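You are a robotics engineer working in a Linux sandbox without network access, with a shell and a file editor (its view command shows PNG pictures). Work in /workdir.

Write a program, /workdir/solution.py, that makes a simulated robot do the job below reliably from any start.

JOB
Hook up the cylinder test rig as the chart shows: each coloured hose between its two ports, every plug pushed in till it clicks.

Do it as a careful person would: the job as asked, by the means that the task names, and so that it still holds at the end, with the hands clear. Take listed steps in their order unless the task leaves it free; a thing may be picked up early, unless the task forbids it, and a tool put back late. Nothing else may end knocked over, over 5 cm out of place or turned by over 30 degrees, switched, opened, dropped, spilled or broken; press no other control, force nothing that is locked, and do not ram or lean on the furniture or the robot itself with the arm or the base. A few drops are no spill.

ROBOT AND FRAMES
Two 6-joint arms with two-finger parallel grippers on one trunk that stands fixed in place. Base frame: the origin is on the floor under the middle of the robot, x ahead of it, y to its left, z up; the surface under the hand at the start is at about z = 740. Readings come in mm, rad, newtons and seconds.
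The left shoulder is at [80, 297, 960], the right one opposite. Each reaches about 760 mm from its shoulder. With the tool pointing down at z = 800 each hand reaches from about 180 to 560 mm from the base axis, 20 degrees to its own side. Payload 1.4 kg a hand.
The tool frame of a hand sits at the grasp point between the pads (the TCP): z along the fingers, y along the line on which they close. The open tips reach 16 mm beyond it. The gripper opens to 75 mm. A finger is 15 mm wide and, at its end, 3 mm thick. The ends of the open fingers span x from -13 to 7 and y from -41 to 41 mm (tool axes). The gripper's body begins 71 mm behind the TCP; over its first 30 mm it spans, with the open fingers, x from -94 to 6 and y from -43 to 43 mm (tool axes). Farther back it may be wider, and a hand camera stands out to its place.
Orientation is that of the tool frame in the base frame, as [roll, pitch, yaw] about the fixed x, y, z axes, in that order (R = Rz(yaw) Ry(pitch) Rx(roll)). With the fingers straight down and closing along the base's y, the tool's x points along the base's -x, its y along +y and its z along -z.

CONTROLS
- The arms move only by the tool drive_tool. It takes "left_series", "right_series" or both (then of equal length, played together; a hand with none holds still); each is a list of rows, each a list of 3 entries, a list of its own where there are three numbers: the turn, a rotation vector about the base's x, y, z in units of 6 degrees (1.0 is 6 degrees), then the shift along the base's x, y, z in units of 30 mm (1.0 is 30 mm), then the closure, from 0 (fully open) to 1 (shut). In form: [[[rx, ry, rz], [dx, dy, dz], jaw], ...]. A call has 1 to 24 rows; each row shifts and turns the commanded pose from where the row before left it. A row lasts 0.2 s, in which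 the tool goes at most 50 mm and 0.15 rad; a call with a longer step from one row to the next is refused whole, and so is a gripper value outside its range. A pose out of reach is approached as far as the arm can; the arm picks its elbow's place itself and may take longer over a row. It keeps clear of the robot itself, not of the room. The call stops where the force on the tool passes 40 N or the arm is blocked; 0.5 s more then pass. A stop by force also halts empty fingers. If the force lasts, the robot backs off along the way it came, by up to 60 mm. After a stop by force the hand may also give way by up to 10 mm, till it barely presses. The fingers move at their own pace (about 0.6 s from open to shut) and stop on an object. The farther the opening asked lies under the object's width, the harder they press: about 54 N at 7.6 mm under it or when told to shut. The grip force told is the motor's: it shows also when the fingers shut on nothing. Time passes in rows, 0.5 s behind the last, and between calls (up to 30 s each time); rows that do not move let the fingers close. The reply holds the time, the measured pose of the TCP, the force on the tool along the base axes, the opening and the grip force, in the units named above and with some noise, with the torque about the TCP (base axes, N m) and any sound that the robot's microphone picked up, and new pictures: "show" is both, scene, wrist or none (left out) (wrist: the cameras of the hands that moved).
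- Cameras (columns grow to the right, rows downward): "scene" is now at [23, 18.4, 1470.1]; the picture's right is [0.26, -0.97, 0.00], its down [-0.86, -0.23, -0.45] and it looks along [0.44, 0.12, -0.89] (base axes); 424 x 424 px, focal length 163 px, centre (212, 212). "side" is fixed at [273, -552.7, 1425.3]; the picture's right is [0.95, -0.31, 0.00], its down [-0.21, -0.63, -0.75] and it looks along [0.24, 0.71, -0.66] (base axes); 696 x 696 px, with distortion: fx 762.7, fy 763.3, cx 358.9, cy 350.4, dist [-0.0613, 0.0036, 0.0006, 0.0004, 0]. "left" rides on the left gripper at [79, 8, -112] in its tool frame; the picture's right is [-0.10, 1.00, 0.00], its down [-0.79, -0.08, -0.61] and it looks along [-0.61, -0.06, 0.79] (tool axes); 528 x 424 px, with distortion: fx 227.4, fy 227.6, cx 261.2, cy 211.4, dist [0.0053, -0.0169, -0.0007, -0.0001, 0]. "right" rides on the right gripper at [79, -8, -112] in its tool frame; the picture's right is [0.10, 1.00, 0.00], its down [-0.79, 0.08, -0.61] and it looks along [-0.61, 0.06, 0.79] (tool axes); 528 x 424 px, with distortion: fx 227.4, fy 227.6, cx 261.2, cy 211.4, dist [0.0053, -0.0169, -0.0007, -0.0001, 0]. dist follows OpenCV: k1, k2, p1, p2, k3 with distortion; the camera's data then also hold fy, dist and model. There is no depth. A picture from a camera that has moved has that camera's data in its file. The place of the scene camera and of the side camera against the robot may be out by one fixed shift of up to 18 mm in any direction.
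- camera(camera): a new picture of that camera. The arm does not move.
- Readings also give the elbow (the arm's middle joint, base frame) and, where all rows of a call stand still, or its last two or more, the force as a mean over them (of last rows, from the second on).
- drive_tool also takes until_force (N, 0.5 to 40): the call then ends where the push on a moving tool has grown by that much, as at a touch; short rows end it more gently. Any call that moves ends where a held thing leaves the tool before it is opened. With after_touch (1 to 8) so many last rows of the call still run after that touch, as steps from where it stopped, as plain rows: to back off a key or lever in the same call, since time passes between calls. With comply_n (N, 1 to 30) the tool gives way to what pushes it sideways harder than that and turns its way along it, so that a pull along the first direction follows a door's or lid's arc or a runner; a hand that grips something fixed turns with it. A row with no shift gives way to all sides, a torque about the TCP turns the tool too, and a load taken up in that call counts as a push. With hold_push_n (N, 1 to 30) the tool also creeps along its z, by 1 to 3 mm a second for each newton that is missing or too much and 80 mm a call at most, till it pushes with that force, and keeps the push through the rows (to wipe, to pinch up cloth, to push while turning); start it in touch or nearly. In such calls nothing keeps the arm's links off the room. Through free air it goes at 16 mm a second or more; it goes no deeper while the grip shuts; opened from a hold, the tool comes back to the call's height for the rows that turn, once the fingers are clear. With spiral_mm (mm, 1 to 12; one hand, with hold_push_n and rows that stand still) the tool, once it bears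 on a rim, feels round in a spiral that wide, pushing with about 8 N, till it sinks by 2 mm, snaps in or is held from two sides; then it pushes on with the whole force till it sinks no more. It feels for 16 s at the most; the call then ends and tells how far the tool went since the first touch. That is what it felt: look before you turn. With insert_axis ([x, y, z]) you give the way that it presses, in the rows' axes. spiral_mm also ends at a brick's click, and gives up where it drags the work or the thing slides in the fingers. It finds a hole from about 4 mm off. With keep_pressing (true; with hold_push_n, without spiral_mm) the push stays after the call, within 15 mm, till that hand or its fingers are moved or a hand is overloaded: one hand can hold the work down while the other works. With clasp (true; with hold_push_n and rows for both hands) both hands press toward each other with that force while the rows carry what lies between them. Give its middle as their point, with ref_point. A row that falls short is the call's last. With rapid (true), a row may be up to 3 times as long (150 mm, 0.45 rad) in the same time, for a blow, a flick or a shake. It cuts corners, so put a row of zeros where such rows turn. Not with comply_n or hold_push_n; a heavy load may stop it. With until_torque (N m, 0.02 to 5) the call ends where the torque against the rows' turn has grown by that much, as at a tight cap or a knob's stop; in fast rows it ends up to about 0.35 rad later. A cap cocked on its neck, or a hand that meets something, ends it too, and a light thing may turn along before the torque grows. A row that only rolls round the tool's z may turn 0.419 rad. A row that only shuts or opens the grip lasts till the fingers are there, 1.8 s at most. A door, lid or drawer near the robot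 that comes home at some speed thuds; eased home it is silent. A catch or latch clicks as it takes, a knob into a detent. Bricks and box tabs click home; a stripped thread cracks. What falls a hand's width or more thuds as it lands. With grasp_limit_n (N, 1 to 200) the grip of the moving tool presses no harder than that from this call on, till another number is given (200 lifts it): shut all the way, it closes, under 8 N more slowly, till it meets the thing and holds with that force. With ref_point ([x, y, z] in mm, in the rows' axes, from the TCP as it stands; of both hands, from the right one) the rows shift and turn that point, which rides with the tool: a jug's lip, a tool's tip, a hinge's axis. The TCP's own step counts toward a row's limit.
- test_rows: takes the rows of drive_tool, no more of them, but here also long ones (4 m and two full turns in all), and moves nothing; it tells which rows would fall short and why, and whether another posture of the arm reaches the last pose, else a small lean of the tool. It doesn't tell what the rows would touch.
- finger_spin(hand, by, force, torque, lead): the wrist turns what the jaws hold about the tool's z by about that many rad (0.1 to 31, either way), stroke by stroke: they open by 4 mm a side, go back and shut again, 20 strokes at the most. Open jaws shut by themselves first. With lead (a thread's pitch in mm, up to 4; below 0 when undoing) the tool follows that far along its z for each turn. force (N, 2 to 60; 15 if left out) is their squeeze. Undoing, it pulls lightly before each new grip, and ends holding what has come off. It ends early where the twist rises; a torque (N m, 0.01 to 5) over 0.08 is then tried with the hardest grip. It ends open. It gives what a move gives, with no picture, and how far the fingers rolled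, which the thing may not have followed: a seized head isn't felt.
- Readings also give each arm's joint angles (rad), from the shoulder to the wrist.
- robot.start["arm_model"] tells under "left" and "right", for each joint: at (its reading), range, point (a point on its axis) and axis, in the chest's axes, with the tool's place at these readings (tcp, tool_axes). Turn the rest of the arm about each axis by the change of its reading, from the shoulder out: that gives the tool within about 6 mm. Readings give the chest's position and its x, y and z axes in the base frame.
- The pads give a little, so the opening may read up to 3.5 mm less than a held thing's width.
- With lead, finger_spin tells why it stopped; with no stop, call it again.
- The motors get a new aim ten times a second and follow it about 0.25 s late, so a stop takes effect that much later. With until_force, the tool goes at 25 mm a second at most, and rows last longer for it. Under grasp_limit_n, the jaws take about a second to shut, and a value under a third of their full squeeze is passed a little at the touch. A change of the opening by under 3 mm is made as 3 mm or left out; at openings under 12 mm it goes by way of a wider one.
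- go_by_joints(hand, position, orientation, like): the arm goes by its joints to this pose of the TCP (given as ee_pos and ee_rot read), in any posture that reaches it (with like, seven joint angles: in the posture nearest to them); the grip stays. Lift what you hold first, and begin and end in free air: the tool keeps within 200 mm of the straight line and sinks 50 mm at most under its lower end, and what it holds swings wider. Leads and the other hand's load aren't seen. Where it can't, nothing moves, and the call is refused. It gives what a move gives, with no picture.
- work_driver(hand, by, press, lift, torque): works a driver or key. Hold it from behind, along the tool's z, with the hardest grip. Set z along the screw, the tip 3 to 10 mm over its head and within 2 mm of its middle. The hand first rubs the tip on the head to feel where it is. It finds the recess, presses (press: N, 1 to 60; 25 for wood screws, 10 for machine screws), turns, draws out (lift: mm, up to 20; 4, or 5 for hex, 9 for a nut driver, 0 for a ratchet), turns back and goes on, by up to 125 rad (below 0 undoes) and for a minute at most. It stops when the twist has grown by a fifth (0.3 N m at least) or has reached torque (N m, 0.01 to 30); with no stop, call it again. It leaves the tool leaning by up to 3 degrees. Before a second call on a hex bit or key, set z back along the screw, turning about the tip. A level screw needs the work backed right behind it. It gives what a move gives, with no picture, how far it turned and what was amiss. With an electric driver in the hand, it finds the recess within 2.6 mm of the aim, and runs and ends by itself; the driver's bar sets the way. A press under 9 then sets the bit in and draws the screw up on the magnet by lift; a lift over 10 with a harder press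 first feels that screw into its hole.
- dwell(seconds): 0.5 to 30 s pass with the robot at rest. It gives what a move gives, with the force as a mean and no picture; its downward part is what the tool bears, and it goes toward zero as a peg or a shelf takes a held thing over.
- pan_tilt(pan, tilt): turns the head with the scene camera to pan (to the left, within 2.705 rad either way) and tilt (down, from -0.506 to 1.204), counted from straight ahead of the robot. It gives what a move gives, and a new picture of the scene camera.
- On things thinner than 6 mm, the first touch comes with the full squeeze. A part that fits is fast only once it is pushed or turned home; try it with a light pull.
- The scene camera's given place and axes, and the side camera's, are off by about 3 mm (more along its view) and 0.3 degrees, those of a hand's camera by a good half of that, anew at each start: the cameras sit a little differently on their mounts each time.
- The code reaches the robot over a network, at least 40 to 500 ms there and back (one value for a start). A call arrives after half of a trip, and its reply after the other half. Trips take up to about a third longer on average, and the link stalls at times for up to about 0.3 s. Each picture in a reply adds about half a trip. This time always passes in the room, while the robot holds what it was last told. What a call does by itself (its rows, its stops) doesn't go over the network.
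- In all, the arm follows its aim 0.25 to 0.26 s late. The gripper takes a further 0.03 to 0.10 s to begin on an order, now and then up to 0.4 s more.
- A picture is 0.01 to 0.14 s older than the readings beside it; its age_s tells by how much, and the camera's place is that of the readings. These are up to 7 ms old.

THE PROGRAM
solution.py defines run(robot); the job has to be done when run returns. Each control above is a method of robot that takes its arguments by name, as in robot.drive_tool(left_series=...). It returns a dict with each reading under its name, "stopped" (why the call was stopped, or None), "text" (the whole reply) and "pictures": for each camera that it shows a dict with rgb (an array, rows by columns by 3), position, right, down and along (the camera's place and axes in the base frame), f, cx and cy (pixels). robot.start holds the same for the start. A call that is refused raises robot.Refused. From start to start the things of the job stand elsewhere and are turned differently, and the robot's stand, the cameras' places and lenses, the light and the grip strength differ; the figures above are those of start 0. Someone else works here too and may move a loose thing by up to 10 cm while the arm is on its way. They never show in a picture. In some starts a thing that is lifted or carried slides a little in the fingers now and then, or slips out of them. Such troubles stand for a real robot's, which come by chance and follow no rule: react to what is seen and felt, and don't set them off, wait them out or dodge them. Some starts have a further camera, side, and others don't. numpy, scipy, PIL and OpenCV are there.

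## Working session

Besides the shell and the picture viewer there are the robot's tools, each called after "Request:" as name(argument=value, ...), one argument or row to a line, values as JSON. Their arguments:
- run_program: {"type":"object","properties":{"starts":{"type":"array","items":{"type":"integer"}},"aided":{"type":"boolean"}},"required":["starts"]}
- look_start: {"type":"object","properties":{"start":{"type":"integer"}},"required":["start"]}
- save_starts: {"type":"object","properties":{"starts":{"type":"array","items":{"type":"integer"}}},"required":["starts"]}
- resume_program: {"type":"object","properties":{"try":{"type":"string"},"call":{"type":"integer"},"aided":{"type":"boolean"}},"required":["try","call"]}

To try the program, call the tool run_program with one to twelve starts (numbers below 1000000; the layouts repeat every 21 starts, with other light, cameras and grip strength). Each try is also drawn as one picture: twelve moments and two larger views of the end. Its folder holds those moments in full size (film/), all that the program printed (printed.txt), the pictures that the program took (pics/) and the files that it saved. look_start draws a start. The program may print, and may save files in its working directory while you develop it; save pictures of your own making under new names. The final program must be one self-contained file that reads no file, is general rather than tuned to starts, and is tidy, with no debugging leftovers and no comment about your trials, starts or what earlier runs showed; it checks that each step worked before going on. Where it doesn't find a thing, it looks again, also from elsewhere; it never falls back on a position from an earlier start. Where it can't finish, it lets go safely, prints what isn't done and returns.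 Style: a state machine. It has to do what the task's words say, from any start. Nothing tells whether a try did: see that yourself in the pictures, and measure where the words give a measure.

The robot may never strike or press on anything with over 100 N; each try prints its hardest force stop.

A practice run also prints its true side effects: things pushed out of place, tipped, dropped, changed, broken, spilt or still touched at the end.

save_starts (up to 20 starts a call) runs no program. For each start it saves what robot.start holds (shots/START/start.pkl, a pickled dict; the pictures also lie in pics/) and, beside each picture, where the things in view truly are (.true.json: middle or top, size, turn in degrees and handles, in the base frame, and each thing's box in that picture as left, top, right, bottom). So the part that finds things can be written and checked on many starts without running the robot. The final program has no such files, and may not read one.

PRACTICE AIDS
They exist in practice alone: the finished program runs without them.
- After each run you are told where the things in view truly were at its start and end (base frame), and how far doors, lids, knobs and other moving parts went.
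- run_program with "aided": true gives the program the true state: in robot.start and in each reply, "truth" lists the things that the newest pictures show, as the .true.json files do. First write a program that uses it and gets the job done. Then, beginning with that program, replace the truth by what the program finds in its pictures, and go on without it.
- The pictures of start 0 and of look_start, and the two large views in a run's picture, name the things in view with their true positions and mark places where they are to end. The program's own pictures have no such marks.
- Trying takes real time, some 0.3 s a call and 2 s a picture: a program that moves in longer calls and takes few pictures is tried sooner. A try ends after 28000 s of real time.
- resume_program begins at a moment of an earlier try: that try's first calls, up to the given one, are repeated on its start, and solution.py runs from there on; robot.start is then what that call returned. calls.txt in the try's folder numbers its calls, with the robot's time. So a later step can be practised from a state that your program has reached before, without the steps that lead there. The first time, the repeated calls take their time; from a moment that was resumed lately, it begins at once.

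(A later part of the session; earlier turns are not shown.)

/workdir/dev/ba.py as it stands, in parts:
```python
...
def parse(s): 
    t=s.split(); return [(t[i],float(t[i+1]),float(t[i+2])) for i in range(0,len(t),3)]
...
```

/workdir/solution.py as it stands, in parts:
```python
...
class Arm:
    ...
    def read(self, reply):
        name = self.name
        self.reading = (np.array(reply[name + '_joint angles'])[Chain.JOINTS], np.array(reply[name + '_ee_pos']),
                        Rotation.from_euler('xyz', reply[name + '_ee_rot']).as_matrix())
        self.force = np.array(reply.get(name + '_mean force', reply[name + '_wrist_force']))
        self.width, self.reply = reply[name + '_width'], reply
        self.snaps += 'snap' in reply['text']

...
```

```bash
cd /workdir; cat src/p4_arm.py; sed -n 155,178p runs/047_start231006/out.txt | cut -c1-200
```

```text
# ---------------------------------------------------------------- the arms

# Outlines in the tool frame: one finger (y counted outward from its pad) and the gripper's body.
FINGER = np.array([(7, 0, 13), (7, 3, 13), (-5, 0, 16), (-5, 3, 16), (-15, 0, 9), (-28, 0, -14), (-50, 0, -45),
                   (6, 0, -66), (6, 24.5, -62), (6, 23, -51), (6, 15, -36), (6, 23, -71), (6, 5, -86)], float)
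BODY = np.array([(6, side * y, z) for side in (-1, 1)
                 for y, z in ((43, -63), (43, -80), (37, -92), (20, -103), (20, -112))], float)
FULL_OPENING, NARROW = 75.0, 24.0
TABLE_Z = 740.0
PLATFORM = np.array([[-400, -600, 785], [175, 600, 862]])    # the robot's own, with the room that it keeps
TRAVEL_Z = 165.0


def hand_points(opening):
    """Points all over the fingers, the gripper's body and the camera, in the tool frame."""
    z = np.array([13, 10, 7, 3, -2, -8, -15, -23, -32, -42, -52, -62])
    front = np.interp(-z, [-16, -9, 14, 45, 62], [-5, -15, -30, -55, -90])
    outside = opening / 2 + np.interp(-z, [-13, 36, 62], [3, 15.5, 24.5])
    fingers = [np.c_[7 + (front - 7) * share, side * outside, z] for side in (-1, 1) for share in (0, 0.33, 0.66, 1)]
    tips = [(x, side * (opening / 2 + y), depth)
            for side in (-1, 1) for y in (0, 3) for x, depth in ((-5, 16), (6, 13))]
    body = [(x, y, z) for x in (-72, -46, -20, 6) for y in (-36, 0, 36) for z in (-70, -86)]
    camera = [(79 + x, y, -112 + z) for x in (-12, 12) for y in (-20, 20) for z in (-12, 12)]
    return np.vstack(fingers + [tips, body, camera])


class Arm:
    """One arm, moved in the bench frame.

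    Its readings are off by some degrees, so every picture that shows the rig also refines a calibration:
    six joint offsets, the rig's place and yaw in the base frame, and the camera's shift and turn on the hand.
    """
    SPREAD = np.r_[np.array([0.5, 0.8, 0.8, 3, 3, 4]) * DEG, 200, 200, 1, 3 * DEG, 2.5, 2, 2.5, [0.15 * DEG] * 3]
    SCATTER = np.diag(np.r_[[0.8] * 3, [0.2 * DEG] * 3] ** 2)
    STIFFNESS = np.array([280, 420, 420, 18, 14, 14]) * 1000.0    # of the joints, N mm per rad

    def __init__(self, robot, name):
        self.robot, self.name, self.side = robot, name, 1 if name == 'left' else -1
        self.chain = Chain(robot.start['arm_model'][name], np.array(robot.start['chest position']))
        self.guess = np.r_[np.zeros(6), 490, 0, TABLE_Z, np.zeros(7)]
        self.fit, self.covariance, self.sightings = self.guess.copy(), np.diag(self.SPREAD ** 2), []
        self.snaps = 0    # heard so far
        self.read(robot.start)
        self.start_over()
        self.opening = NARROW
        picture = robot.start['pictures'][name]
        camera = Rotation.from_matrix(np.array([picture[k] for k in ('right', 'down', 'along')]).T).as_matrix()
        _, tcp, tool = self.reading
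        self.lens, self.mount_axes = Lens(picture), tool.T @ camera
        self.mount = tool.T @ (np.array(picture['position']) - tcp)

    # -- where the hand is

    def read(self, reply):
        name = self.name
        self.reading = (np.array(reply[name + '_joint angles'])[Chain.JOINTS], np.array(reply[name + '_ee_pos']),
                        Rotation.from_euler('xyz', reply[name + '_ee_rot']).as_matrix())
        self.force = np.array(reply.get(name + '_mean force', reply[name + '_wrist_force']))
        self.width, self.reply = reply[name + '_width'], reply
        self.snaps += 'snap' in reply['text']

    def start_over(self):
        """Takes the measured pose as the commanded one, as the robot does after a stop."""
        self.aim, self.goal = self.chain.inverse(*self.reading[1:])[0], self.pose()

    def tool(self, reading=None):
        """The TCP, the tool's axes and the Jacobian in the bench frame."""
        q, read_tcp, read_axes = reading or self.reading
        plain_tcp, plain_axes, _, _ = self.chain.forward(q)
        tcp, axes, jacobian, _ = self.chain.forward(q + self.fit[:6])
        back = turn(-self.fit[9] * UP)
        return (back @ (read_tcp + tcp - plain_tcp - self.fit[6:9]), back @ axes @ plain_axes.T @ read_axes,
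                np.vstack([back @ jacobian[:3], back @ jacobian[3:]]))

    def pose(self):
        return pose_of(*self.tool()[:2])

    def camera(self, reading=None):
        """The camera's place and axes in the bench frame, and how they change with the calibration."""
        tcp, axes, jacobian = self.tool(reading)
        lever = axes @ (self.mount + self.fit[10:13])
        slope = np.zeros((6, 16))
        slope[:3, :6], slope[3:, :6] = jacobian[:3] - skew(lever) @ jacobian[3:], jacobian[3:]
        slope[:3, 6:9], slope[:3, 9], slope[5, 9] = -turn(-self.fit[9] * UP), np.cross(tcp + lever, UP), -1
        slope[:3, 10:13] = slope[3:, 13:16] = axes
        return tcp + lever, axes @ turn(self.fit[13:16]) @ self.mount_axes, slope

    def calibrate(self):
        for _ in range(3):
            normal = np.diag(self.SPREAD ** -2)
            pull = normal @ (self.fit - self.guess)
            for reading, seen_place, seen_axes, weight in self.sightings:
                place, axes, slope = self.camera(reading)
                miss = np.r_[place - seen_place, turn_of(axes @ seen_axes.T)]
                if len(self.sightings) > 3:
                    weight = weight / (1 + miss @ weight @ miss / 25)
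                normal, pull = normal + slope.T @ weight @ slope, pull + slope.T @ weight @ miss
            self.covariance = np.linalg.inv(normal)
            self.fit = self.fit - self.covariance @ pull

    def free_of_hand(self, shape):
        hidden = np.zeros(shape, np.uint8)
        finger = FINGER + [0, self.width / 2, 0]
        for part in (BODY, finger, finger * [1, -1, 1]):
            pixels = self.lens.pixels((part - self.mount - self.fit[10:13]) @ self.mount_axes)
            cv2.fillConvexPoly(hidden, cv2.convexHull(np.round(pixels).astype(np.int32)), 1)
        hidden = cv2.dilate(hidden, np.ones((7, 7), np.uint8))
        hidden[:2] = hidden[-2:] = hidden[:, :2] = hidden[:, -2:] = 1
        return (1 - hidden).astype(np.float32)

    def look(self):
        """Takes a picture and, where it shows the rig, corrects the camera's place by it."""
        self.send(self.rest(2), show='wrist')
        rgb = self.reply['pictures'][self.name]['rgb']
        self.reply['shot'] = 1  # dev
        place, axes, slope = self.camera()
        view = View(rgb, self.lens, place, axes, self.free_of_hand(rgb.shape[:2]))
        if not self.sightings and not locate_rig(view):
            raise Failed('the rig is not in sight')
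        certainty = np.linalg.inv(slope @ self.covariance @ slope.T + 4 * self.SCATTER)
        stages = ((5, 8), (3, 4), (2, 2), (2, 2)) if self.sightings else ((2, 2),)
        told, view.edges, view.ports = track_rig(view, certainty, stages)
        say('  view #%d' % sum('view' in r for r in LOG), self.name, 'ports', view.ports, 'edges %d' % view.edges, 'innov', view.place - place, turn_of(view.axes @ axes.T) / DEG)  # dev
        if view.ports >= 2 or view.edges > 60:
            weight = np.linalg.inv(np.linalg.inv(told / 4 + 1e-6 * np.eye(6)) + self.SCATTER)
            self.sightings.append((self.reading, view.place, view.axes, weight))
            self.calibrate()
        else:
            view.place, view.axes = place, axes
        view.tool = view.axes @ self.mount_axes.T @ turn(-self.fit[13:16])
        view.tcp = view.place - view.tool @ (self.mount + self.fit[10:13])
        view.drift = view.tcp - self.tool()[0]
        self.reply['view'] = dict(h=self.name, place=view.place, axes=view.axes, tcp=view.tcp, tool=view.tool, fit=self.fit.copy(), told=told, ports=view.ports, edges=view.edges)  # dev
        return view

    # -- moving

    def joints(self, poses):
        """The joint readings at which the hand is at these poses, and by how much it would miss them."""
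        swing = turn(self.fit[9] * UP)
        q, miss = self.chain.inverse(poses[..., :3] @ swing.T + self.fit[6:9], swing @ tool_axes(poses))
        return q - self.fit[:6], miss

    def reaches(self, poses, opening=NARROW, spare=4):
        """Whether the hand can take these poses without meeting a joint's end or the robot's platform."""
        q, miss = self.joints(poses)
        tcp, axes, _, points = self.chain.forward(q)
        hand = tcp[..., None, :] + hand_points(opening) @ axes.swapaxes(-1, -2)
        return ((miss < 1) & ((q > self.chain.limits[:, 0] + 0.05) & (q < self.chain.limits[:, 1] - 0.05)).all(-1)
                & (norm(points[..., 3, :] - points[..., 1, :]) < 0.985 * self.chain.length)
                & ~((hand > PLATFORM[0]) & (hand < PLATFORM[1] + spare)).all(-1).any(-1))

    def row(self, swing, shift):
        return [list(swing / (6 * DEG)), list(shift / 30), 1 - self.opening / FULL_OPENING]

    def rest(self, count):
        return [self.row(np.zeros(3), np.zeros(3))] * count

    def rows(self, postures):
        """Rows that lead the command through these postures."""
        postures, rows = np.vstack([self.aim, postures]), []
        tcps, axes = self.chain.forward(postures)[:2]
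        for shift, swing in zip(np.diff(tcps, axis=0), turn_of(axes[1:] @ axes[:-1].swapaxes(1, 2))):
            count = int(max(norm(shift) / 49, norm(swing) / 0.147)) + 1
            rows += [self.row(swing / count, shift / count)] * count
        self.aim = postures[-1]
        return rows

    def send(self, rows, show='none'):
        for first in range(0, len(rows), 24):
            try:
                self.read(self.robot.drive_tool(**{self.name + '_series': rows[first:first + 24]}, show=show))
            except self.robot.Refused as refusal:
                self.start_over()
                raise Failed(f'a move of the {self.name} arm was refused: {refusal}') from refusal
            LOG.append(self.reply); self.reply['cmd'] = (self.name, self.aim)  # dev
            if self.reply['stopped'] or 'out of reach' in self.reply['text']:
                say('  SHORT', self.reply['stopped'], [l for l in self.reply['text'].split('\n') if 'reach' in l])  # dev
                self.start_over()
                raise Failed(f'the {self.name} arm was held up')

    def move(self, *poses, step=35):
        """Moves in straight lines through the poses, by at most step mm in a row."""
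        path = []
        for target in poses:
            change = target - self.goal
            count = int(max(norm(change[:3]) / step, norm(change[3:]) * 300 / step)) + 1
            path += [self.goal + change * (k + 1) / count for k in range(count)]
            self.goal = np.array(target)
        self.send(self.rows(self.joints(np.array(path))[0]) + self.rest(1))
        say(self.name, 'move', deg(self.goal), 'err', deg(self.pose() - self.goal), 'F', self.force, 'w', self.width)  # dev

    def steer(self, target, point=(0, 0, 0)):
        """Trims a point of the tool onto a place by the three big joints alone, since those of the wrist stick."""
        tcp, axes, jacobian = self.tool()
        aim, lever = self.aim, axes @ point
        step = np.linalg.solve((jacobian[:3] - skew(lever) @ jacobian[3:])[:, :3], target - tcp - lever)
        self.send(self.rows(aim + np.r_[step, 0, 0, 0]) + self.rest(1))
        self.aim = aim
        say('   steer', self.tool()[0] + self.tool()[1] @ point - target, 'was', tcp + lever - target, 'F', self.force)  # dev

    def settle(self, within):
        if norm(self.pose()[:3] - self.goal[:3]) > within:
            self.steer(self.goal[:3])

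    def overhead(self, hand_pose):
        """Poses that lead from this one up to where the hand may travel freely."""
        clear = raised(hand_pose, np.clip(110 - hand_pose[2], 0, 60))
        top = np.r_[min(clear[0], -100), clear[1], max(clear[2], TRAVEL_Z), clear[3], np.clip(clear[4], 0.45, 0.55), 0]
        return [clear, top] if hand_pose[2] < TRAVEL_Z - 8 else []

    def travel(self, target):
        """Goes to a pose over the tops of all things."""
        self.start_over()
        self.move(*self.overhead(self.goal), *self.overhead(target)[::-1], target, step=45)

    def park(self):
        """Takes the hand out of the other one's way."""
        parked = pose(300 - self.fit[6], 520 * self.side - self.fit[7], 200, 10 * self.side, 25)
        if norm(self.goal[:3] - parked[:3]) > 40:
            self.travel(parked)

    def set_opening(self, opening):
        self.opening = opening
        self.send(self.rest(3))

    def press(self, hand_pose, point, force, rows=2):
        """Holds a pose while the hand presses with this force at a point; the soft joints are led by their give."""
        tcp, _, jacobian = self.tool()
        give = jacobian.T @ np.r_[force, np.cross(point - tcp, force)] / self.STIFFNESS
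        self.goal = hand_pose
        self.send(self.rows(np.linspace(self.aim, self.joints(hand_pose)[0] + give, rows + 1)[1:]) + self.rest(2))

    def touch_table(self, unloaded, firmness):
        """Goes down in small steps till the table pushes back."""
        for _ in range(11):
            if self.force[2] - unloaded > firmness:
                break
            self.move(raised(self.goal, -1.6))
        if self.force[2] - unloaded > firmness + 9:
            self.move(raised(self.goal, 1.2))
right move [ -60.6 -128.    54.4    0.    45.     0. ] err [-1.1 -2.1 -2.8 -0.4 -0.9 -0.5] F [-3.   0.3  0.3] w 12.6
  view #19 right ports 4 edges 150 innov [-1.1 -0.2 -2. ] [ 0.1 -0.8  0.2]
   held [ -48.6 -130.7   39.1   -0.7   -0. ] moved [-0.  -0.7  0.  -0.4 -0. ] quality 0.31 drift [-0.5  0.2 -0.3]
   steer [1.4 1.3 1.1] was [-5.4 -2.8 -2.5] F [-0.1  0.7  0.4]
   steer [-1.   0.4 -0. ] was [-1.1  1.2  1.7] F [-0.4 -0.5  1.4]
   steer [-0.6  0.  -0.9] was [-3.5  0.3  0.5] F [-2.  -2.2  2.3]
   steer [0.1 0.5 0.5] was [-2.6 -0.  -0.5] F [-3.7 -0.5  0.7]
   steer [-1.   0.8 -0.4] was [-1.9  0.4  0.9] F [-3.4 -0.1  1.4]
   steer [-1.1  1.6 -0.5] was [-3.   0.7  0. ] F [-6.9  0.   4.8]
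   aim tip [ 2.9  1.7 -1.4] [ 1.   0.  -0.2]
   press 5 depth 3.0 tip [ 4.3  1.3 -0.7] [-0.4 44.4  1.2] F [-4.5  3.2  0.8] rel [0. 0.]
   press 10 depth 2.5 tip [ 5.5  1.8 -0.7] [ 0.2 44.7  1. ] F [-10.   -0.2   2.1] rel [1.6 0.4]
   press 14 depth 3.5 tip [6.8 2.1 0.6] [ 0.1 45.1  1. ] F [-11.    0.6  -0.9] rel [1.5 1.5]
   press 15.5 depth 3.8 tip [7.7 1.3 0.3] [ 1.9 45.2  0.6] F [-12.9   2.8   2. ] rel [1.8 1.1]
   press 17.0 depth 6.1 tip [11.   2.2  3.1] [ 0.9 43.8  0.6] F [-16.2  -3.3  -1.9] rel [3.2 2.1]
   press 18.5 depth 6.4 tip [10.9  1.5  2.2] [-1.  44.9 -0.1] F [-14.9  -0.3   3.7] rel [1.5 1.1]
   press 20.0 depth 4.5 tip [11.5  0.6  2.5] [-0.5 47.9  0.7] F [-23.3   1.9  10.4] rel [1.3 3. ]
   press 21.5 depth 5.0 tip [13.   1.5  4.5] [ 1.3 46.9  1. ] F [-26.6  -0.5   0.8] rel [2.3 8.2]
   press 23.0 depth 8.4 tip [15.3  1.9  6.7] [ 0.8 44.6  0.3] F [-22.9  -3.3  -4.8] rel [2.1 8.6]
   press 24.5 depth 8.6 tip [15.   0.3  5.9] [-1.6 45.6 -0.1] F [-21.1   0.    3.6] rel [0.4 6.2]
   press 26.0 depth 7.1 tip [15.7 -0.7  6.1] [-1.  48.3  0.5] F [-28.5   2.1   9.3] rel [0.4 8. ]
   press 27.5 depth 11.3 tip [21.3 -0.6  9.7] [ 0.8 48.1  0.6] F [-33.3  -0.8   0.3] rel [ 1.4 12.6] heard: snap
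  SHORT stopped in row 4 (right hand): the force on the tool passed its limit at 55 N (the readings are from after the stop); the commanded pose is now the measured one []
right move [-100.  -125.6  165.     1.4   31.5    0. ] err [-0.3 -1.3  0.1  0.1  0.3  0.1] F [ 0.  -0.5 -1.9] w 24.1
```

```bash
cd /workdir/src; cat build.py; ./build.py final; cd ..; python3 -m py_compile solution.py && wc -l solution.py; awk 'length>120' solution.py | head; grep -n -i -E "dev|say\(|LOG|pickle|open\(|truth|todo|debug" solution.py | head; python3 -m pyflakes solution.py 2>&1 | head; sed -n 1,425p solution.py
```

```text
#!/usr/bin/env python3
"""build.py [extra files]: dev build into ../solution.py and lib.py; build.py final: stripped build"""
import sys,glob,re,os
os.chdir(os.path.dirname(os.path.abspath(__file__)))
src=''.join(open(f).read() for f in sorted(glob.glob('p[0-9]_*.py')))
open('lib.py','w').write(src)
if sys.argv[1:]==['final']:
    src=''.join(l for l in src.splitlines(True) if not l.rstrip().endswith('# dev'))
    src=re.sub(r'\n{4,}','\n\n\n',src).rstrip()+'\n'
else: src+=''.join(open(f).read() for f in sys.argv[1:])
open('../solution.py','w').write(src)
1631 solution.py
301:    brass = cv2.GaussianBlur(2 * np.log(patch[..., 0]) - np.log(patch[..., 2]), (0, 0), 1.0)
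358:    warmth = np.log((rgb[..., 0] + 12) / (rgb[..., 2] + 12))
359:    brass = np.log(rgb[..., 0] + 12) + warmth
436:    level = np.log(cv2.GaussianBlur(rgb, (0, 0), 0.6) + 4)
python3.13: No module named pyflakes
"""Hooks up the cylinder test rig: four hoses, eight plugs, each pushed in till it snaps.

All planning is done in the bench frame, in mm: X points into the rig from the faces of its
blocks, Y to the left from port A, Z up from the table. A hand's pose is (x, y, z, yaw, pitch,
roll): its heading, how far the fingers point ahead, and how far it leans to its right.
"""
from contextlib import suppress
from dataclasses import dataclass
from itertools import combinations, product

import cv2
import numpy as np
from scipy.sparse import coo_matrix
from scipy.sparse.csgraph import dijkstra
from scipy.spatial import cKDTree
from scipy.spatial.transform import Rotation

DEG = np.pi / 180
UP = np.array([0.0, 0.0, 1.0])


class Failed(Exception):
    """A step did not work out."""


# ---------------------------------------------------------------- geometry

def turn(vector):
    """The matrix of a rotation vector."""
    return Rotation.from_rotvec(vector).as_matrix()


def turn_of(matrix):
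    """The rotation vector of a matrix."""
    return Rotation.from_matrix(matrix).as_rotvec()


def skew(v):
    return np.array([[0, -v[2], v[1]], [v[2], 0, -v[0]], [-v[1], v[0], 0]])


def norm(v):
    return np.linalg.norm(v, axis=-1)


def wrap(angle):
    return (angle + np.pi) % (2 * np.pi) - np.pi


def heading(yaw):
    return np.stack([np.cos(yaw), np.sin(yaw), 0 * yaw], -1)


def yaw_of(v):
    return np.arctan2(v[..., 1], v[..., 0])


def ramp(x, low, high):
    return np.clip((x - low) / (high - low), 0, 1)


def pose(x, y, z, yaw=0, pitch=30, roll=0):
    """A hand's pose from angles in degrees."""
    return np.array([x, y, z, yaw * DEG, pitch * DEG, roll * DEG])


def raised(hand_pose, by):
    """The pose moved up along the lean of the hand."""
    yaw, roll = hand_pose[3], hand_pose[5]
    return hand_pose + by * np.array([np.sin(roll) * np.sin(yaw), -np.sin(roll) * np.cos(yaw), np.cos(roll), 0, 0, 0])


def tool_axes(poses):
    """The tool frames of hand poses."""
    angles = np.asarray(poses)[..., [3, 5, 4]] * [1, 1, -1]
    return Rotation.from_euler('ZXY', angles).as_matrix() * [-1, 1, -1]


def pose_of(position, axes):
    yaw, roll, dip = Rotation.from_matrix(axes * [-1, 1, -1]).as_euler('ZXY')
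    return np.r_[position, yaw, -dip, roll]


def resample(line, step):
    """Points at equal distances along a polyline."""
    run = np.r_[0, np.cumsum(norm(np.diff(line, axis=0)))]
    at = np.linspace(0, run[-1], max(2, int(run[-1] / step) + 1))
    return np.stack([np.interp(at, run, column) for column in line.T], 1)


def gaps(points, others):
    """How far each point is from the nearest of the others, seen from above."""
    return cKDTree(others[:, :2]).query(points[..., :2])[0]


def flat(points):
    """Places on the table as complex numbers."""
    return points[..., 0] + 1j * points[..., 1]


def unit(way):
    return way / np.abs(way)


def apart(places, others):
    """The least distance between two sets of places."""
    return np.abs(places[..., :, None] - others[..., None, :]).min((-1, -2))


def sample(image, pixels):
    """The image's values between its pixels."""
    listed = pixels.reshape(-1, 2).astype(np.float32)
    count = len(listed)
    listed = np.vstack([listed, np.zeros((512 - count % 512, 2), np.float32)]).reshape(-1, 512, 2)
    values = cv2.remap(image, listed[..., 0], listed[..., 1], cv2.INTER_LINEAR, borderMode=cv2.BORDER_REPLICATE)
    return values.reshape(-1, *image.shape[2:])[:count].reshape(pixels.shape[:-1] + image.shape[2:])


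def peak_offset(values, index):
    """Where between its neighbours the peak of each row lies, in steps."""
    rows = np.arange(len(index))
    before, peak, after = (values[rows, index + k] for k in (-1, 0, 1))
    return np.clip(0.5 * (before - after) / np.minimum(before - 2 * peak + after, -1e-6), -1, 1)


class Lens:
    """A camera's projection with its distortion."""

    def __init__(self, picture):
        self.focal = np.array([picture['f'], picture.get('fy', picture['f'])], float)
        self.centre = np.array([picture['cx'], picture['cy']], float)
        self.dist = np.array(picture.get('dist', [0] * 5), float)

    def _warp(self, x, y):
        k1, k2, p1, p2, k3 = self.dist
        r2 = np.minimum(x * x + y * y, 3.0)
        gain = 1 + r2 * (k1 + r2 * (k2 + r2 * k3))
        return np.stack([x * gain + 2 * p1 * x * y + p2 * (r2 + 2 * x * x),
                         y * gain + p1 * (r2 + 2 * y * y) + 2 * p2 * x * y], -1)

    def pixels(self, points):
        depth = np.maximum(points[..., 2], 1e-3)
        return self._warp(points[..., 0] / depth, points[..., 1] / depth) * self.focal + self.centre

    def rays(self, pixels):
        warped = (np.asarray(pixels, float) - self.centre) / self.focal
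        plain = warped.copy()
        for _ in range(12):
            plain = plain + warped - self._warp(plain[..., 0], plain[..., 1])
        return np.concatenate([plain, np.ones_like(plain[..., :1])], -1)


class Chain:
    """The kinematics of one arm in the base frame, for one posture or many at once."""
    JOINTS = [0, 1, 3, 4, 5, 6]

    def __init__(self, model, chest):
        self.home = np.array(model['at'])[self.JOINTS]
        self.limits = np.array(model['range'])[self.JOINTS]
        self.points = np.array(model['point'])[self.JOINTS] + chest
        self.axes = np.array(model['axis'])[self.JOINTS]
        self.axes /= norm(self.axes)[:, None]
        self.tcp = np.array(model['tcp']) + chest
        self.tool = Rotation.from_matrix(np.array(model['tool_axes']).T).as_matrix()
        self.length = norm(np.diff(self.points[1:4], axis=0)).sum()

    def forward(self, q):
        """The TCP, the tool's axes, the Jacobian and the points of the joints."""
        frame, shift = np.eye(3), np.zeros(q.shape[:-1] + (3,))
        points, axes = [], []
        for i, (point, axis) in enumerate(zip(self.points, self.axes)):
            points.append(frame @ point + shift)
            axes.append(frame @ axis + 0 * shift)
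            angle, k = (q[..., i] - self.home[i])[..., None, None], skew(axis)
            frame = frame @ (np.eye(3) + np.sin(angle) * k + (1 - np.cos(angle)) * (k @ k))
            shift = points[-1] - frame @ point
        tcp, points, axes = frame @ self.tcp + shift, np.stack(points, -2), np.stack(axes, -2)
        jacobian = np.concatenate([np.cross(axes, tcp[..., None, :] - points), axes], -1).swapaxes(-1, -2)
        return tcp, frame @ self.tool, jacobian, points

    def inverse(self, tcp, tool):
        """The posture with the elbow up for these tool poses, and by how much it misses them."""
        swing = yaw_of(tcp - 150 * tool[..., 2] - 44 * tool[..., 0] - self.points[0])
        yaw = yaw_of(np.cross(tool[..., 1], UP))
        swing_home, yaw_home = yaw_of(self.points[3] - self.points[0]), yaw_of(np.cross(self.tool[:, 1], UP))
        q = np.zeros(tcp.shape[:-1] + (6,)) + [0, 0.7, 1.6, 0.6, 1.57, 0]
        q[..., 0] = self.home[0] + (swing - swing_home) * np.sign(self.axes[0, 2])
        q[..., 5] = self.home[5] + (wrap(yaw - swing) - yaw_home + swing_home) * np.sign(self.axes[5, 2])
        scale = np.array([1, 1, 1, 200, 200, 200])
        for _ in range(20):
            at, axes, jacobian, _ = self.forward(q)
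            miss = np.concatenate([tcp - at, turn_of(tool @ axes.swapaxes(-1, -2))], -1) * scale
            if np.abs(miss).max() < 0.02:
                break
            jacobian = jacobian * scale[:, None]
            across = jacobian.swapaxes(-1, -2)
            step = np.linalg.solve(across @ jacobian + 25 * np.eye(6), across @ miss[..., None])[..., 0]
            q = q + step / np.maximum(1, 2 * np.abs(step).max(-1, keepdims=True))
        return q, norm(miss)


# ---------------------------------------------------------------- the rig, and a camera's place before it

PORT_Y = {'AIR': 263.0, 'IN': 183.0, 'OUT': 128.0, 'P': 48.0, 'A': 0.0, 'B': -48.0, '1': -128.0, '2': -228.0}
PORT_X, PORT_Z = -11.2, 40.0
PORTS = {name: np.array([PORT_X, y, PORT_Z]) for name, y in PORT_Y.items()}
PORT_ROW = np.array(list(PORTS.values()))
BLOCKS = np.array([[[-6.5, -282, 0], [83, 299.5, 6]],       # plate
                   [[0, 244, 6], [44, 282.5, 72]],          # supply
                   [[0, 108.5, 6], [50, 202.5, 72]],        # regulator
                   [[0, -69.5, 6], [40.5, 69.5, 72]],       # valve
                   [[0, -142, 6], [56, -114, 72]],          # the cylinder's two ends
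                   [[0, -242, 6], [56, -214, 72]]])
ROUND_PARTS = np.array([[[4, -215, 12], [52, -141, 68]],    # barrel
                        [[5, 112, 73], [45, 195, 120]],     # gauge and knob
                        [[3, 12, 73], [38, 66, 96]]])       # solenoid


class View:
    """A hand camera's picture, with the camera's place and axes in the bench frame."""

    def __init__(self, rgb, lens, place, axes, free):
        self.rgb, self.lens, self.place, self.axes = rgb.astype(np.float32), lens, place, axes
        self.soft = cv2.GaussianBlur(np.sqrt(self.rgb + 4) / 4, (0, 0), 0.6)
        self.free = free    # 1 where the hand itself hides nothing
        self.colours = colour_maps(self.rgb)

    def pixels(self, points):
        return self.lens.pixels((points - self.place) @ self.axes)

    def rays(self, pixels):
        return self.lens.rays(pixels) @ self.axes.T

    def shows(self, points):
        """1 for points that are in the picture and not behind the hand."""
        local = (points - self.place) @ self.axes
        ahead = (local[..., 2] > 30) & (np.abs(local[..., :2]).max(-1) < 1.35 * local[..., 2])
        return ahead * sample(self.free, self.lens.pixels(local))


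def rig_edges(eye):
    """Points on the edges of the rig's blocks that are seen from this place, and their directions."""
    points, directions = [], []
    for box in BLOCKS:
        for a in range(3):
            i, j = (a + 1) % 3, (a + 2) % 3
            for end_i, end_j in ((0, 0), (0, 1), (1, 0), (1, 1)):
                low, high = sorted([(eye[i] - box[end_i, i]) * (2 * end_i - 1),
                                    (eye[j] - box[end_j, j]) * (2 * end_j - 1)])
                if high < 8 or -4 < low < 25:
                    continue
                along = np.arange(box[0, a] + 3, box[1, a] - 2.9, 10 if box[1, a] - box[0, a] > 300 else 5)
                edge = np.zeros((len(along), 3))
                edge[:, a], edge[:, i], edge[:, j] = along, box[end_i, i], box[end_j, j]
                points.append(edge)
                directions.append(np.tile(np.eye(3)[a], (len(along), 1)))
    points, directions = np.vstack(points), np.vstack(directions)
    sight = np.where(np.abs(eye - points) < 1e-6, 1e-6, eye - points)
    seen = np.ones(len(points), bool)
    for box in np.vstack([BLOCKS, ROUND_PARTS]):
        t0, t1 = (box[0] + 0.5 - points) / sight, (box[1] - 0.5 - points) / sight
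        seen &= np.maximum(np.minimum(t0, t1).max(1), 0) >= np.maximum(t0, t1).min(1)
    return points[seen], directions[seen]


def edge_normals(view, points, directions):
    pixels = view.pixels(points)
    along = view.pixels(points + directions) - pixels
    return pixels, along[:, ::-1] * [1, -1] / (norm(along)[:, None] + 1e-9), norm(along)


def find_rig_edges(view, reach):
    """Edge points of the rig, the pixels at which they are found, and the edges' normals there."""
    points, directions = rig_edges(view.place)
    pixels, normals, lengths = edge_normals(view, points, directions)
    steps = np.arange(-reach - 1, reach + 1.01, 0.5)
    across = pixels[:, None] + steps[:, None] * normals[:, None]
    profile = sum(sample(view.soft, across + k * normals[:, None, ::-1] * [1, -1]) for k in (-1.5, 0, 1.5)) / 3
    contrast, steps = norm(profile[:, 4:] - profile[:, :-4]), steps[2:-2]
    best = (contrast * np.exp(-0.5 * (steps / reach) ** 2)).argmax(1)
    inner = np.clip(best, 1, len(steps) - 2)
    found = pixels + (steps[inner] + 0.5 * peak_offset(contrast, inner))[:, None] * normals
    good = ((best == inner) & (contrast[np.arange(len(best)), inner] > 0.12) & (lengths > 0.15)
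            & (view.shows(points) > 0.99) & (sample(view.free, found) > 0.99))
    return points[good], found[good], normals[good]


def circle(count):
    angles = np.arange(count) * 2 * np.pi / count
    return np.c_[np.cos(angles), np.sin(angles)]


def find_port(view, port, reach):
    """The pixel of the middle of a port's hole, if it shows within reach (mm) of where it is expected."""
    if not view.shows(port):
        return None
    cell, rim = 0.5, 16
    grid = np.arange(-int(reach / cell) - rim, int(reach / cell) + rim + 1) * cell
    pixels = view.pixels(port + np.stack(np.broadcast_arrays(0, grid[None, :], grid[:, None]), -1))
    patch = sample(view.rgb, pixels) + 12
    brass = cv2.GaussianBlur(2 * np.log(patch[..., 0]) - np.log(patch[..., 2]), (0, 0), 1.0)
    ring = [np.roll(brass, shift, (0, 1)) for shift in np.round(circle(12) * 5.3 / cell).astype(int)]
    score = (np.sort(ring, 0)[:4].mean(0) - cv2.GaussianBlur(brass, (0, 0), 2.0))[rim:-rim, rim:-rim]
    if score.max() < 0.3:
        return None
    middle = np.array(np.unravel_index(score.argmax(), score.shape))[::-1] + float(rim)
    spokes, radii = circle(24), np.arange(1.5, 5.6, 0.25) / cell
    shine, model = 1.5 * patch[..., 0] - 0.5 * patch[..., 2], np.c_[spokes, np.ones(24)]
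    for _ in range(3):
        profile = sample(shine, middle + radii[:, None] * spokes[:, None])
        dark = sample(shine, middle + 1.5 * spokes).mean()
        rise = profile[:, -5:].max(1) - dark
        edge = radii[-1] - np.clip((profile - dark) / np.maximum(rise, 1)[:, None], 0, 1).sum(1) * (radii[1] - radii[0])
        weights = (rise > 10) * 1.0
        for _ in range(3):
            fit = np.linalg.lstsq(model * weights[:, None], edge * weights, rcond=None)[0]
            weights = (rise > 10) / (1 + ((model @ fit - edge) * cell / 0.3) ** 2)
        middle += np.clip(fit[:2], -3, 3)
    hidden = sample(sample(view.free, pixels), middle + spokes * 3.5 / cell).min() < 0.5
    if hidden or not 2.4 < fit[2] * cell < 4.4 or weights.sum() < 14:
        return None
    return sample(pixels.astype(np.float32), middle).astype(float)


def track_rig(view, certainty, stages):
    """Moves the view's camera till the rig's edges and ports fit the picture.

    certainty is the inverse covariance of where the camera is thought to be; each stage tells how far to
    search for edges (pixels) and ports (mm). Gives what the picture alone tells of the camera's pose, the
    number of edge points that fit, and the number of ports that do.
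    """
    place, axes = view.place, view.axes
    for edge_reach, port_reach in stages:
        points, pixels, normals = find_rig_edges(view, edge_reach)
        edges = len(points)
        for port in PORT_ROW:
            hole = find_port(view, port, port_reach)
            if hole is not None:
                points, pixels = np.vstack([points, port, port]), np.vstack([pixels, hole, hole])
                normals = np.vstack([normals, np.eye(2)])
        is_edge = np.arange(len(points)) < edges
        noise, outlier = np.where(is_edge, 1.0, 0.15), np.where(is_edge, 0.6 * edge_reach, 2.5 * port_reach)
        for _ in range(6):
            at = view.pixels(points)
            miss = ((at - pixels) * normals).sum(1) / noise
            slope = np.stack([((view.pixels(points + 0.1 * e) - at) * normals).sum(1) / 0.1 for e in np.eye(3)], 1)
            slope = np.c_[-slope, np.cross(slope, points - view.place)] / noise[:, None]
            weights = 1 / (1 + (miss / outlier) ** 2) ** 2
            told = slope.T @ (slope * weights[:, None])
            moved = np.r_[view.place - place, turn_of(view.axes @ axes.T)]
            step = -np.linalg.solve(told + certainty, slope.T @ (weights * miss) + certainty @ moved)
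            view.place, view.axes = view.place + step[:3], turn(step[3:]) @ view.axes
    return told, weights[:edges].sum(), int((weights[edges:].reshape(-1, 2).min(1) > 0.3).sum())


def port_spots(rgb):
    """The pixels that look most like dark holes in brass rings."""
    warmth = np.log((rgb[..., 0] + 12) / (rgb[..., 2] + 12))
    brass = np.log(rgb[..., 0] + 12) + warmth
    score = np.zeros(brass.shape, np.float32)
    for radius in (1.6, 2.1, 2.8, 3.6, 4.6, 6.0):
        bright, warm = (cv2.GaussianBlur(m, (0, 0), 0.3 * radius) for m in (brass, warmth))
        around = []
        for dx, dy in circle(8) * [1.5 * radius, 1.35 * radius]:
            shift = np.float32([[1, 0, dx], [0, 1, dy]])
            around.append(np.minimum(
                cv2.warpAffine(bright, shift, brass.shape[::-1], borderMode=cv2.BORDER_REPLICATE) - bright,
                2 * cv2.warpAffine(warm, shift, brass.shape[::-1]) - 0.4))
        score = np.maximum(score, np.min(around, 0))
    rows, columns = np.nonzero((score > 0.22) & (score == cv2.dilate(score, np.ones((7, 7)))))
    return np.c_[columns, rows][np.argsort(-score[rows, columns])[:16]]


def rig_guesses(view):
    """Places and axes of the camera at which the port-like spots of its picture would be the rig's ports."""
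    height, axes = view.place[2], view.axes
    spots = port_spots(view.rgb)
    rays = view.rays(spots)
    paint = cv2.blur(view.rgb, (3, 3)) + 10
    valve = np.array([[0, y, z] for y in (-60, -24, 24, 60) for z in (20, 45, 62)])
    supply = np.array([[0, y, z] for y in (249, 277) for z in (18, 66)])
    guesses = []
    for pair, askew in product(combinations(rays[rays[:, 2] < -0.05], 2), np.array([-5, 0, 5]) * DEG):
        across = np.cross(*pair) / norm(np.cross(*pair))
        if abs(across[1]) > 0.2:
            continue
        swing = turn(np.cross([0, across[1], 0], across)) @ turn(askew * across)
        left, right = sorted((swing @ ray / norm((swing @ ray)[::2]) for ray in pair), key=lambda ray: -ray[1])
        for first, second in combinations(PORT_ROW, 2):
            view.place, view.axes = first - left * (first - second)[1] / (left - right)[1], swing @ axes
            if abs(view.place[2] - height) < 50:
                matches = np.exp(-(norm(view.pixels(PORT_ROW)[:, None] - spots).min(1) / 4) ** 2).sum()
                blue, red = sample(paint, view.pixels(valve)), sample(paint, view.pixels(supply))
                looks = 3 * (blue[:, 2] > 1.4 * blue[:, 0]).mean() + 1.5 * (red[:, 0] > 1.8 * red[:, 1]).mean()
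                guesses.append((matches + looks, view.place, view.axes))
    return [guess[1:] for guess in sorted(guesses, key=lambda guess: -guess[0])]


def locate_rig(view):
    """Places a view of which only the height and the tilt are roughly known; tells whether the rig was found."""
    height, loose = view.place[2], np.diag([30.0 ** -2] * 3 + [0.1 ** -2] * 3)
    fits = [(0, view.place, view.axes)]
    for view.place, view.axes in rig_guesses(view)[:4]:
        track_rig(view, loose, ((12, 12), (8, 8), (5, 4)))

        # The ports lie in one line, so the tilt about that line has to come from the blocks' edges.
        arm, axes, edges, tilts = view.place - PORTS['A'], view.axes, rig_edges(view.place), []
        if len(edges[0]) == 0:
            continue
        for tilt in np.arange(-14, 14.1, 0.4) * DEG:
            view.place, view.axes = PORTS['A'] + turn([0, tilt, 0]) @ arm, turn([0, tilt, 0]) @ axes
            pixels, normals, _ = edge_normals(view, *edges)
            contrast = norm(sample(view.soft, pixels + 1.2 * normals) - sample(view.soft, pixels - 1.2 * normals))
            shown = view.shows(edges[0]) > 0.99
            likely = np.exp(-0.5 * ((view.place[2] - height) / 35) ** 2)
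            tilts.append((likely * np.minimum(contrast, 0.7)[shown].sum() / (shown.sum() + 20), view.place, view.axes))
        _, view.place, view.axes = max(tilts, key=lambda tilt: tilt[0])
        _, edges, ports = track_rig(view, loose, ((3, 3), (2, 2)))
        if ports >= 4 and abs(view.place[2] - height) < 30:
            fits.append((edges + 25 * ports, view.place, view.axes))
    score, view.place, view.axes = max(fits, key=lambda fit: fit[0])
    return score > 380


# ---------------------------------------------------------------- hoses and plugs in the pictures
```

```bash
cd /workdir; python3 - <<'E'
import ast,re,collections
s=open('solution.py').read(); t=ast.parse(s)
words=collections.Counter(re.findall(r'[A-Za-z_]\w*',s))
names=set()
for n in ast.walk(t):
    if isinstance(n,(ast.FunctionDef,ast.ClassDef)): names.add(n.name)
    if isinstance(n,ast.Name) and isinstance(n.ctx,ast.Store): names.add(n.id)
    if isinstance(n,ast.Attribute) and isinstance(n.ctx,ast.Store): names.add(n.attr)
    if isinstance(n,ast.alias): names.add(n.asname or n.name)
    if isinstance(n,ast.arg): names.add(n.arg)
print('once:',[n for n in names if words[n]<2])
loads={n.attr for n in ast.walk(t) if isinstance(n,ast.Attribute) and isinstance(n.ctx,ast.Load)}
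print('attrs never read:',{n.attr for n in ast.walk(t) if isinstance(n,ast.Attribute) and isinstance(n.ctx,ast.Store)}-loads)
for f in ast.walk(t):
    if isinstance(f,ast.FunctionDef):
        st={n.id for n in ast.walk(f) if isinstance(n,ast.Name) and isinstance(n.ctx,ast.Store)}|{a.arg for a in f.args.args}
        ld={n.id for n in ast.walk(f) if isinstance(n,ast.Name) and isinstance(n.ctx,ast.Load)}
        u=st-ld-{'_','self'}
        if u: print(f.name,u)
print(re.findall(r'\n\n\n\n',s), [l for l in s.split('\n') if l!=l.rstrip()])
E
grep -n "^# -----" -B3 solution.py | head -40; grep -n "self.reply" solution.py; tail -14 solution.py
```

```text
once: []
attrs never read: set()
[] []
23-    """A step did not work out."""
24-
25-
26:# ---------------------------------------------------------------- geometry
--
199-        return q, norm(miss)
200-
201-
202:# ---------------------------------------------------------------- the rig, and a camera's place before it
--
422-    return score > 380
423-
424-
425:# ---------------------------------------------------------------- hoses and plugs in the pictures
--
700-            Hose('blue', ('2', 'A'), -1, 438, 70 * DEG, 66 * DEG),
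701-            Hose('red', ('AIR', 'IN'), 1, 308, 47 * DEG, 34 * DEG)]
702-
703:# ---------------------------------------------------------------- the arms
--
936-            self.move(raised(self.goal, 1.2))
937-
938-
939:# ---------------------------------------------------------------- choosing where and how to grip
--
1059-            for arm, flip, roll, opening in product(arms, (0, 180), (0, -7, 7, -14, 14, -20, 20), openings)]
1060-
1061-
1062:# ---------------------------------------------------------------- choosing where a hose is to lie
--
1224-        return swings
1225-
1226-
1227:# ---------------------------------------------------------------- handling hoses and plugs
--
1406-    let_go(arm)
1407-
1408-
1409:# ---------------------------------------------------------------- the job
761:        self.width, self.reply = reply[name + '_width'], reply
816:        rgb = self.reply['pictures'][self.name]['rgb']
875:            if self.reply['stopped'] or 'out of reach' in self.reply['text']:
        for hose, port in self.loose:
            print(f'Not done: the {hose.colour} plug is not seen to be home in port {port}.')
        return None


def run(robot):
    job = Job(robot)
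    state = job.calibrate
    while state:
        try:
            state = state()
        except (Failed, ValueError, IndexError) as failure:    # the last two: a picture that makes no sense
            print(f'Step "{state.__name__}" failed: {failure}')
            state = job.recover
```

```bash
cd /workdir/src; sed -i '1s/^/\n/' p4_arm.py; ./build.py final; cd ..; sed -n 700,706p solution.py; python3 -m py_compile solution.py; cp solution.py old/final_048.py; python3 - <<'E'
import random,glob,re
used={int(re.search(r'start(\d+)',d).group(1)) for d in glob.glob('/workdir/runs/*_start*')}
random.seed(48)
for lays in ([4,7,8,11,12,13,15,16,19,20,0,18],[1,2,3,5,6,9,10,14,17,4,8,20]):
    out=[]
    for l in lays:
        while True:
            s=21*random.randrange(100,47000)+l
            if s not in used: used.add(s); out.append(s); break
    print(out)
E
```

```text
            Hose('blue', ('2', 'A'), -1, 438, 70 * DEG, 66 * DEG),
            Hose('red', ('AIR', 'IN'), 1, 308, 47 * DEG, 34 * DEG)]


# ---------------------------------------------------------------- the arms

# Outlines in the tool frame: one finger (y counted outward from its pad) and the gripper's body.
[756508, 436240, 183611, 768548, 981363, 738100, 418083, 697552, 267328, 984584, 601944, 230073]
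[214915, 906803, 150069, 680699, 895719, 305433, 302200, 706202, 768071, 702034, 215300, 651419]
```

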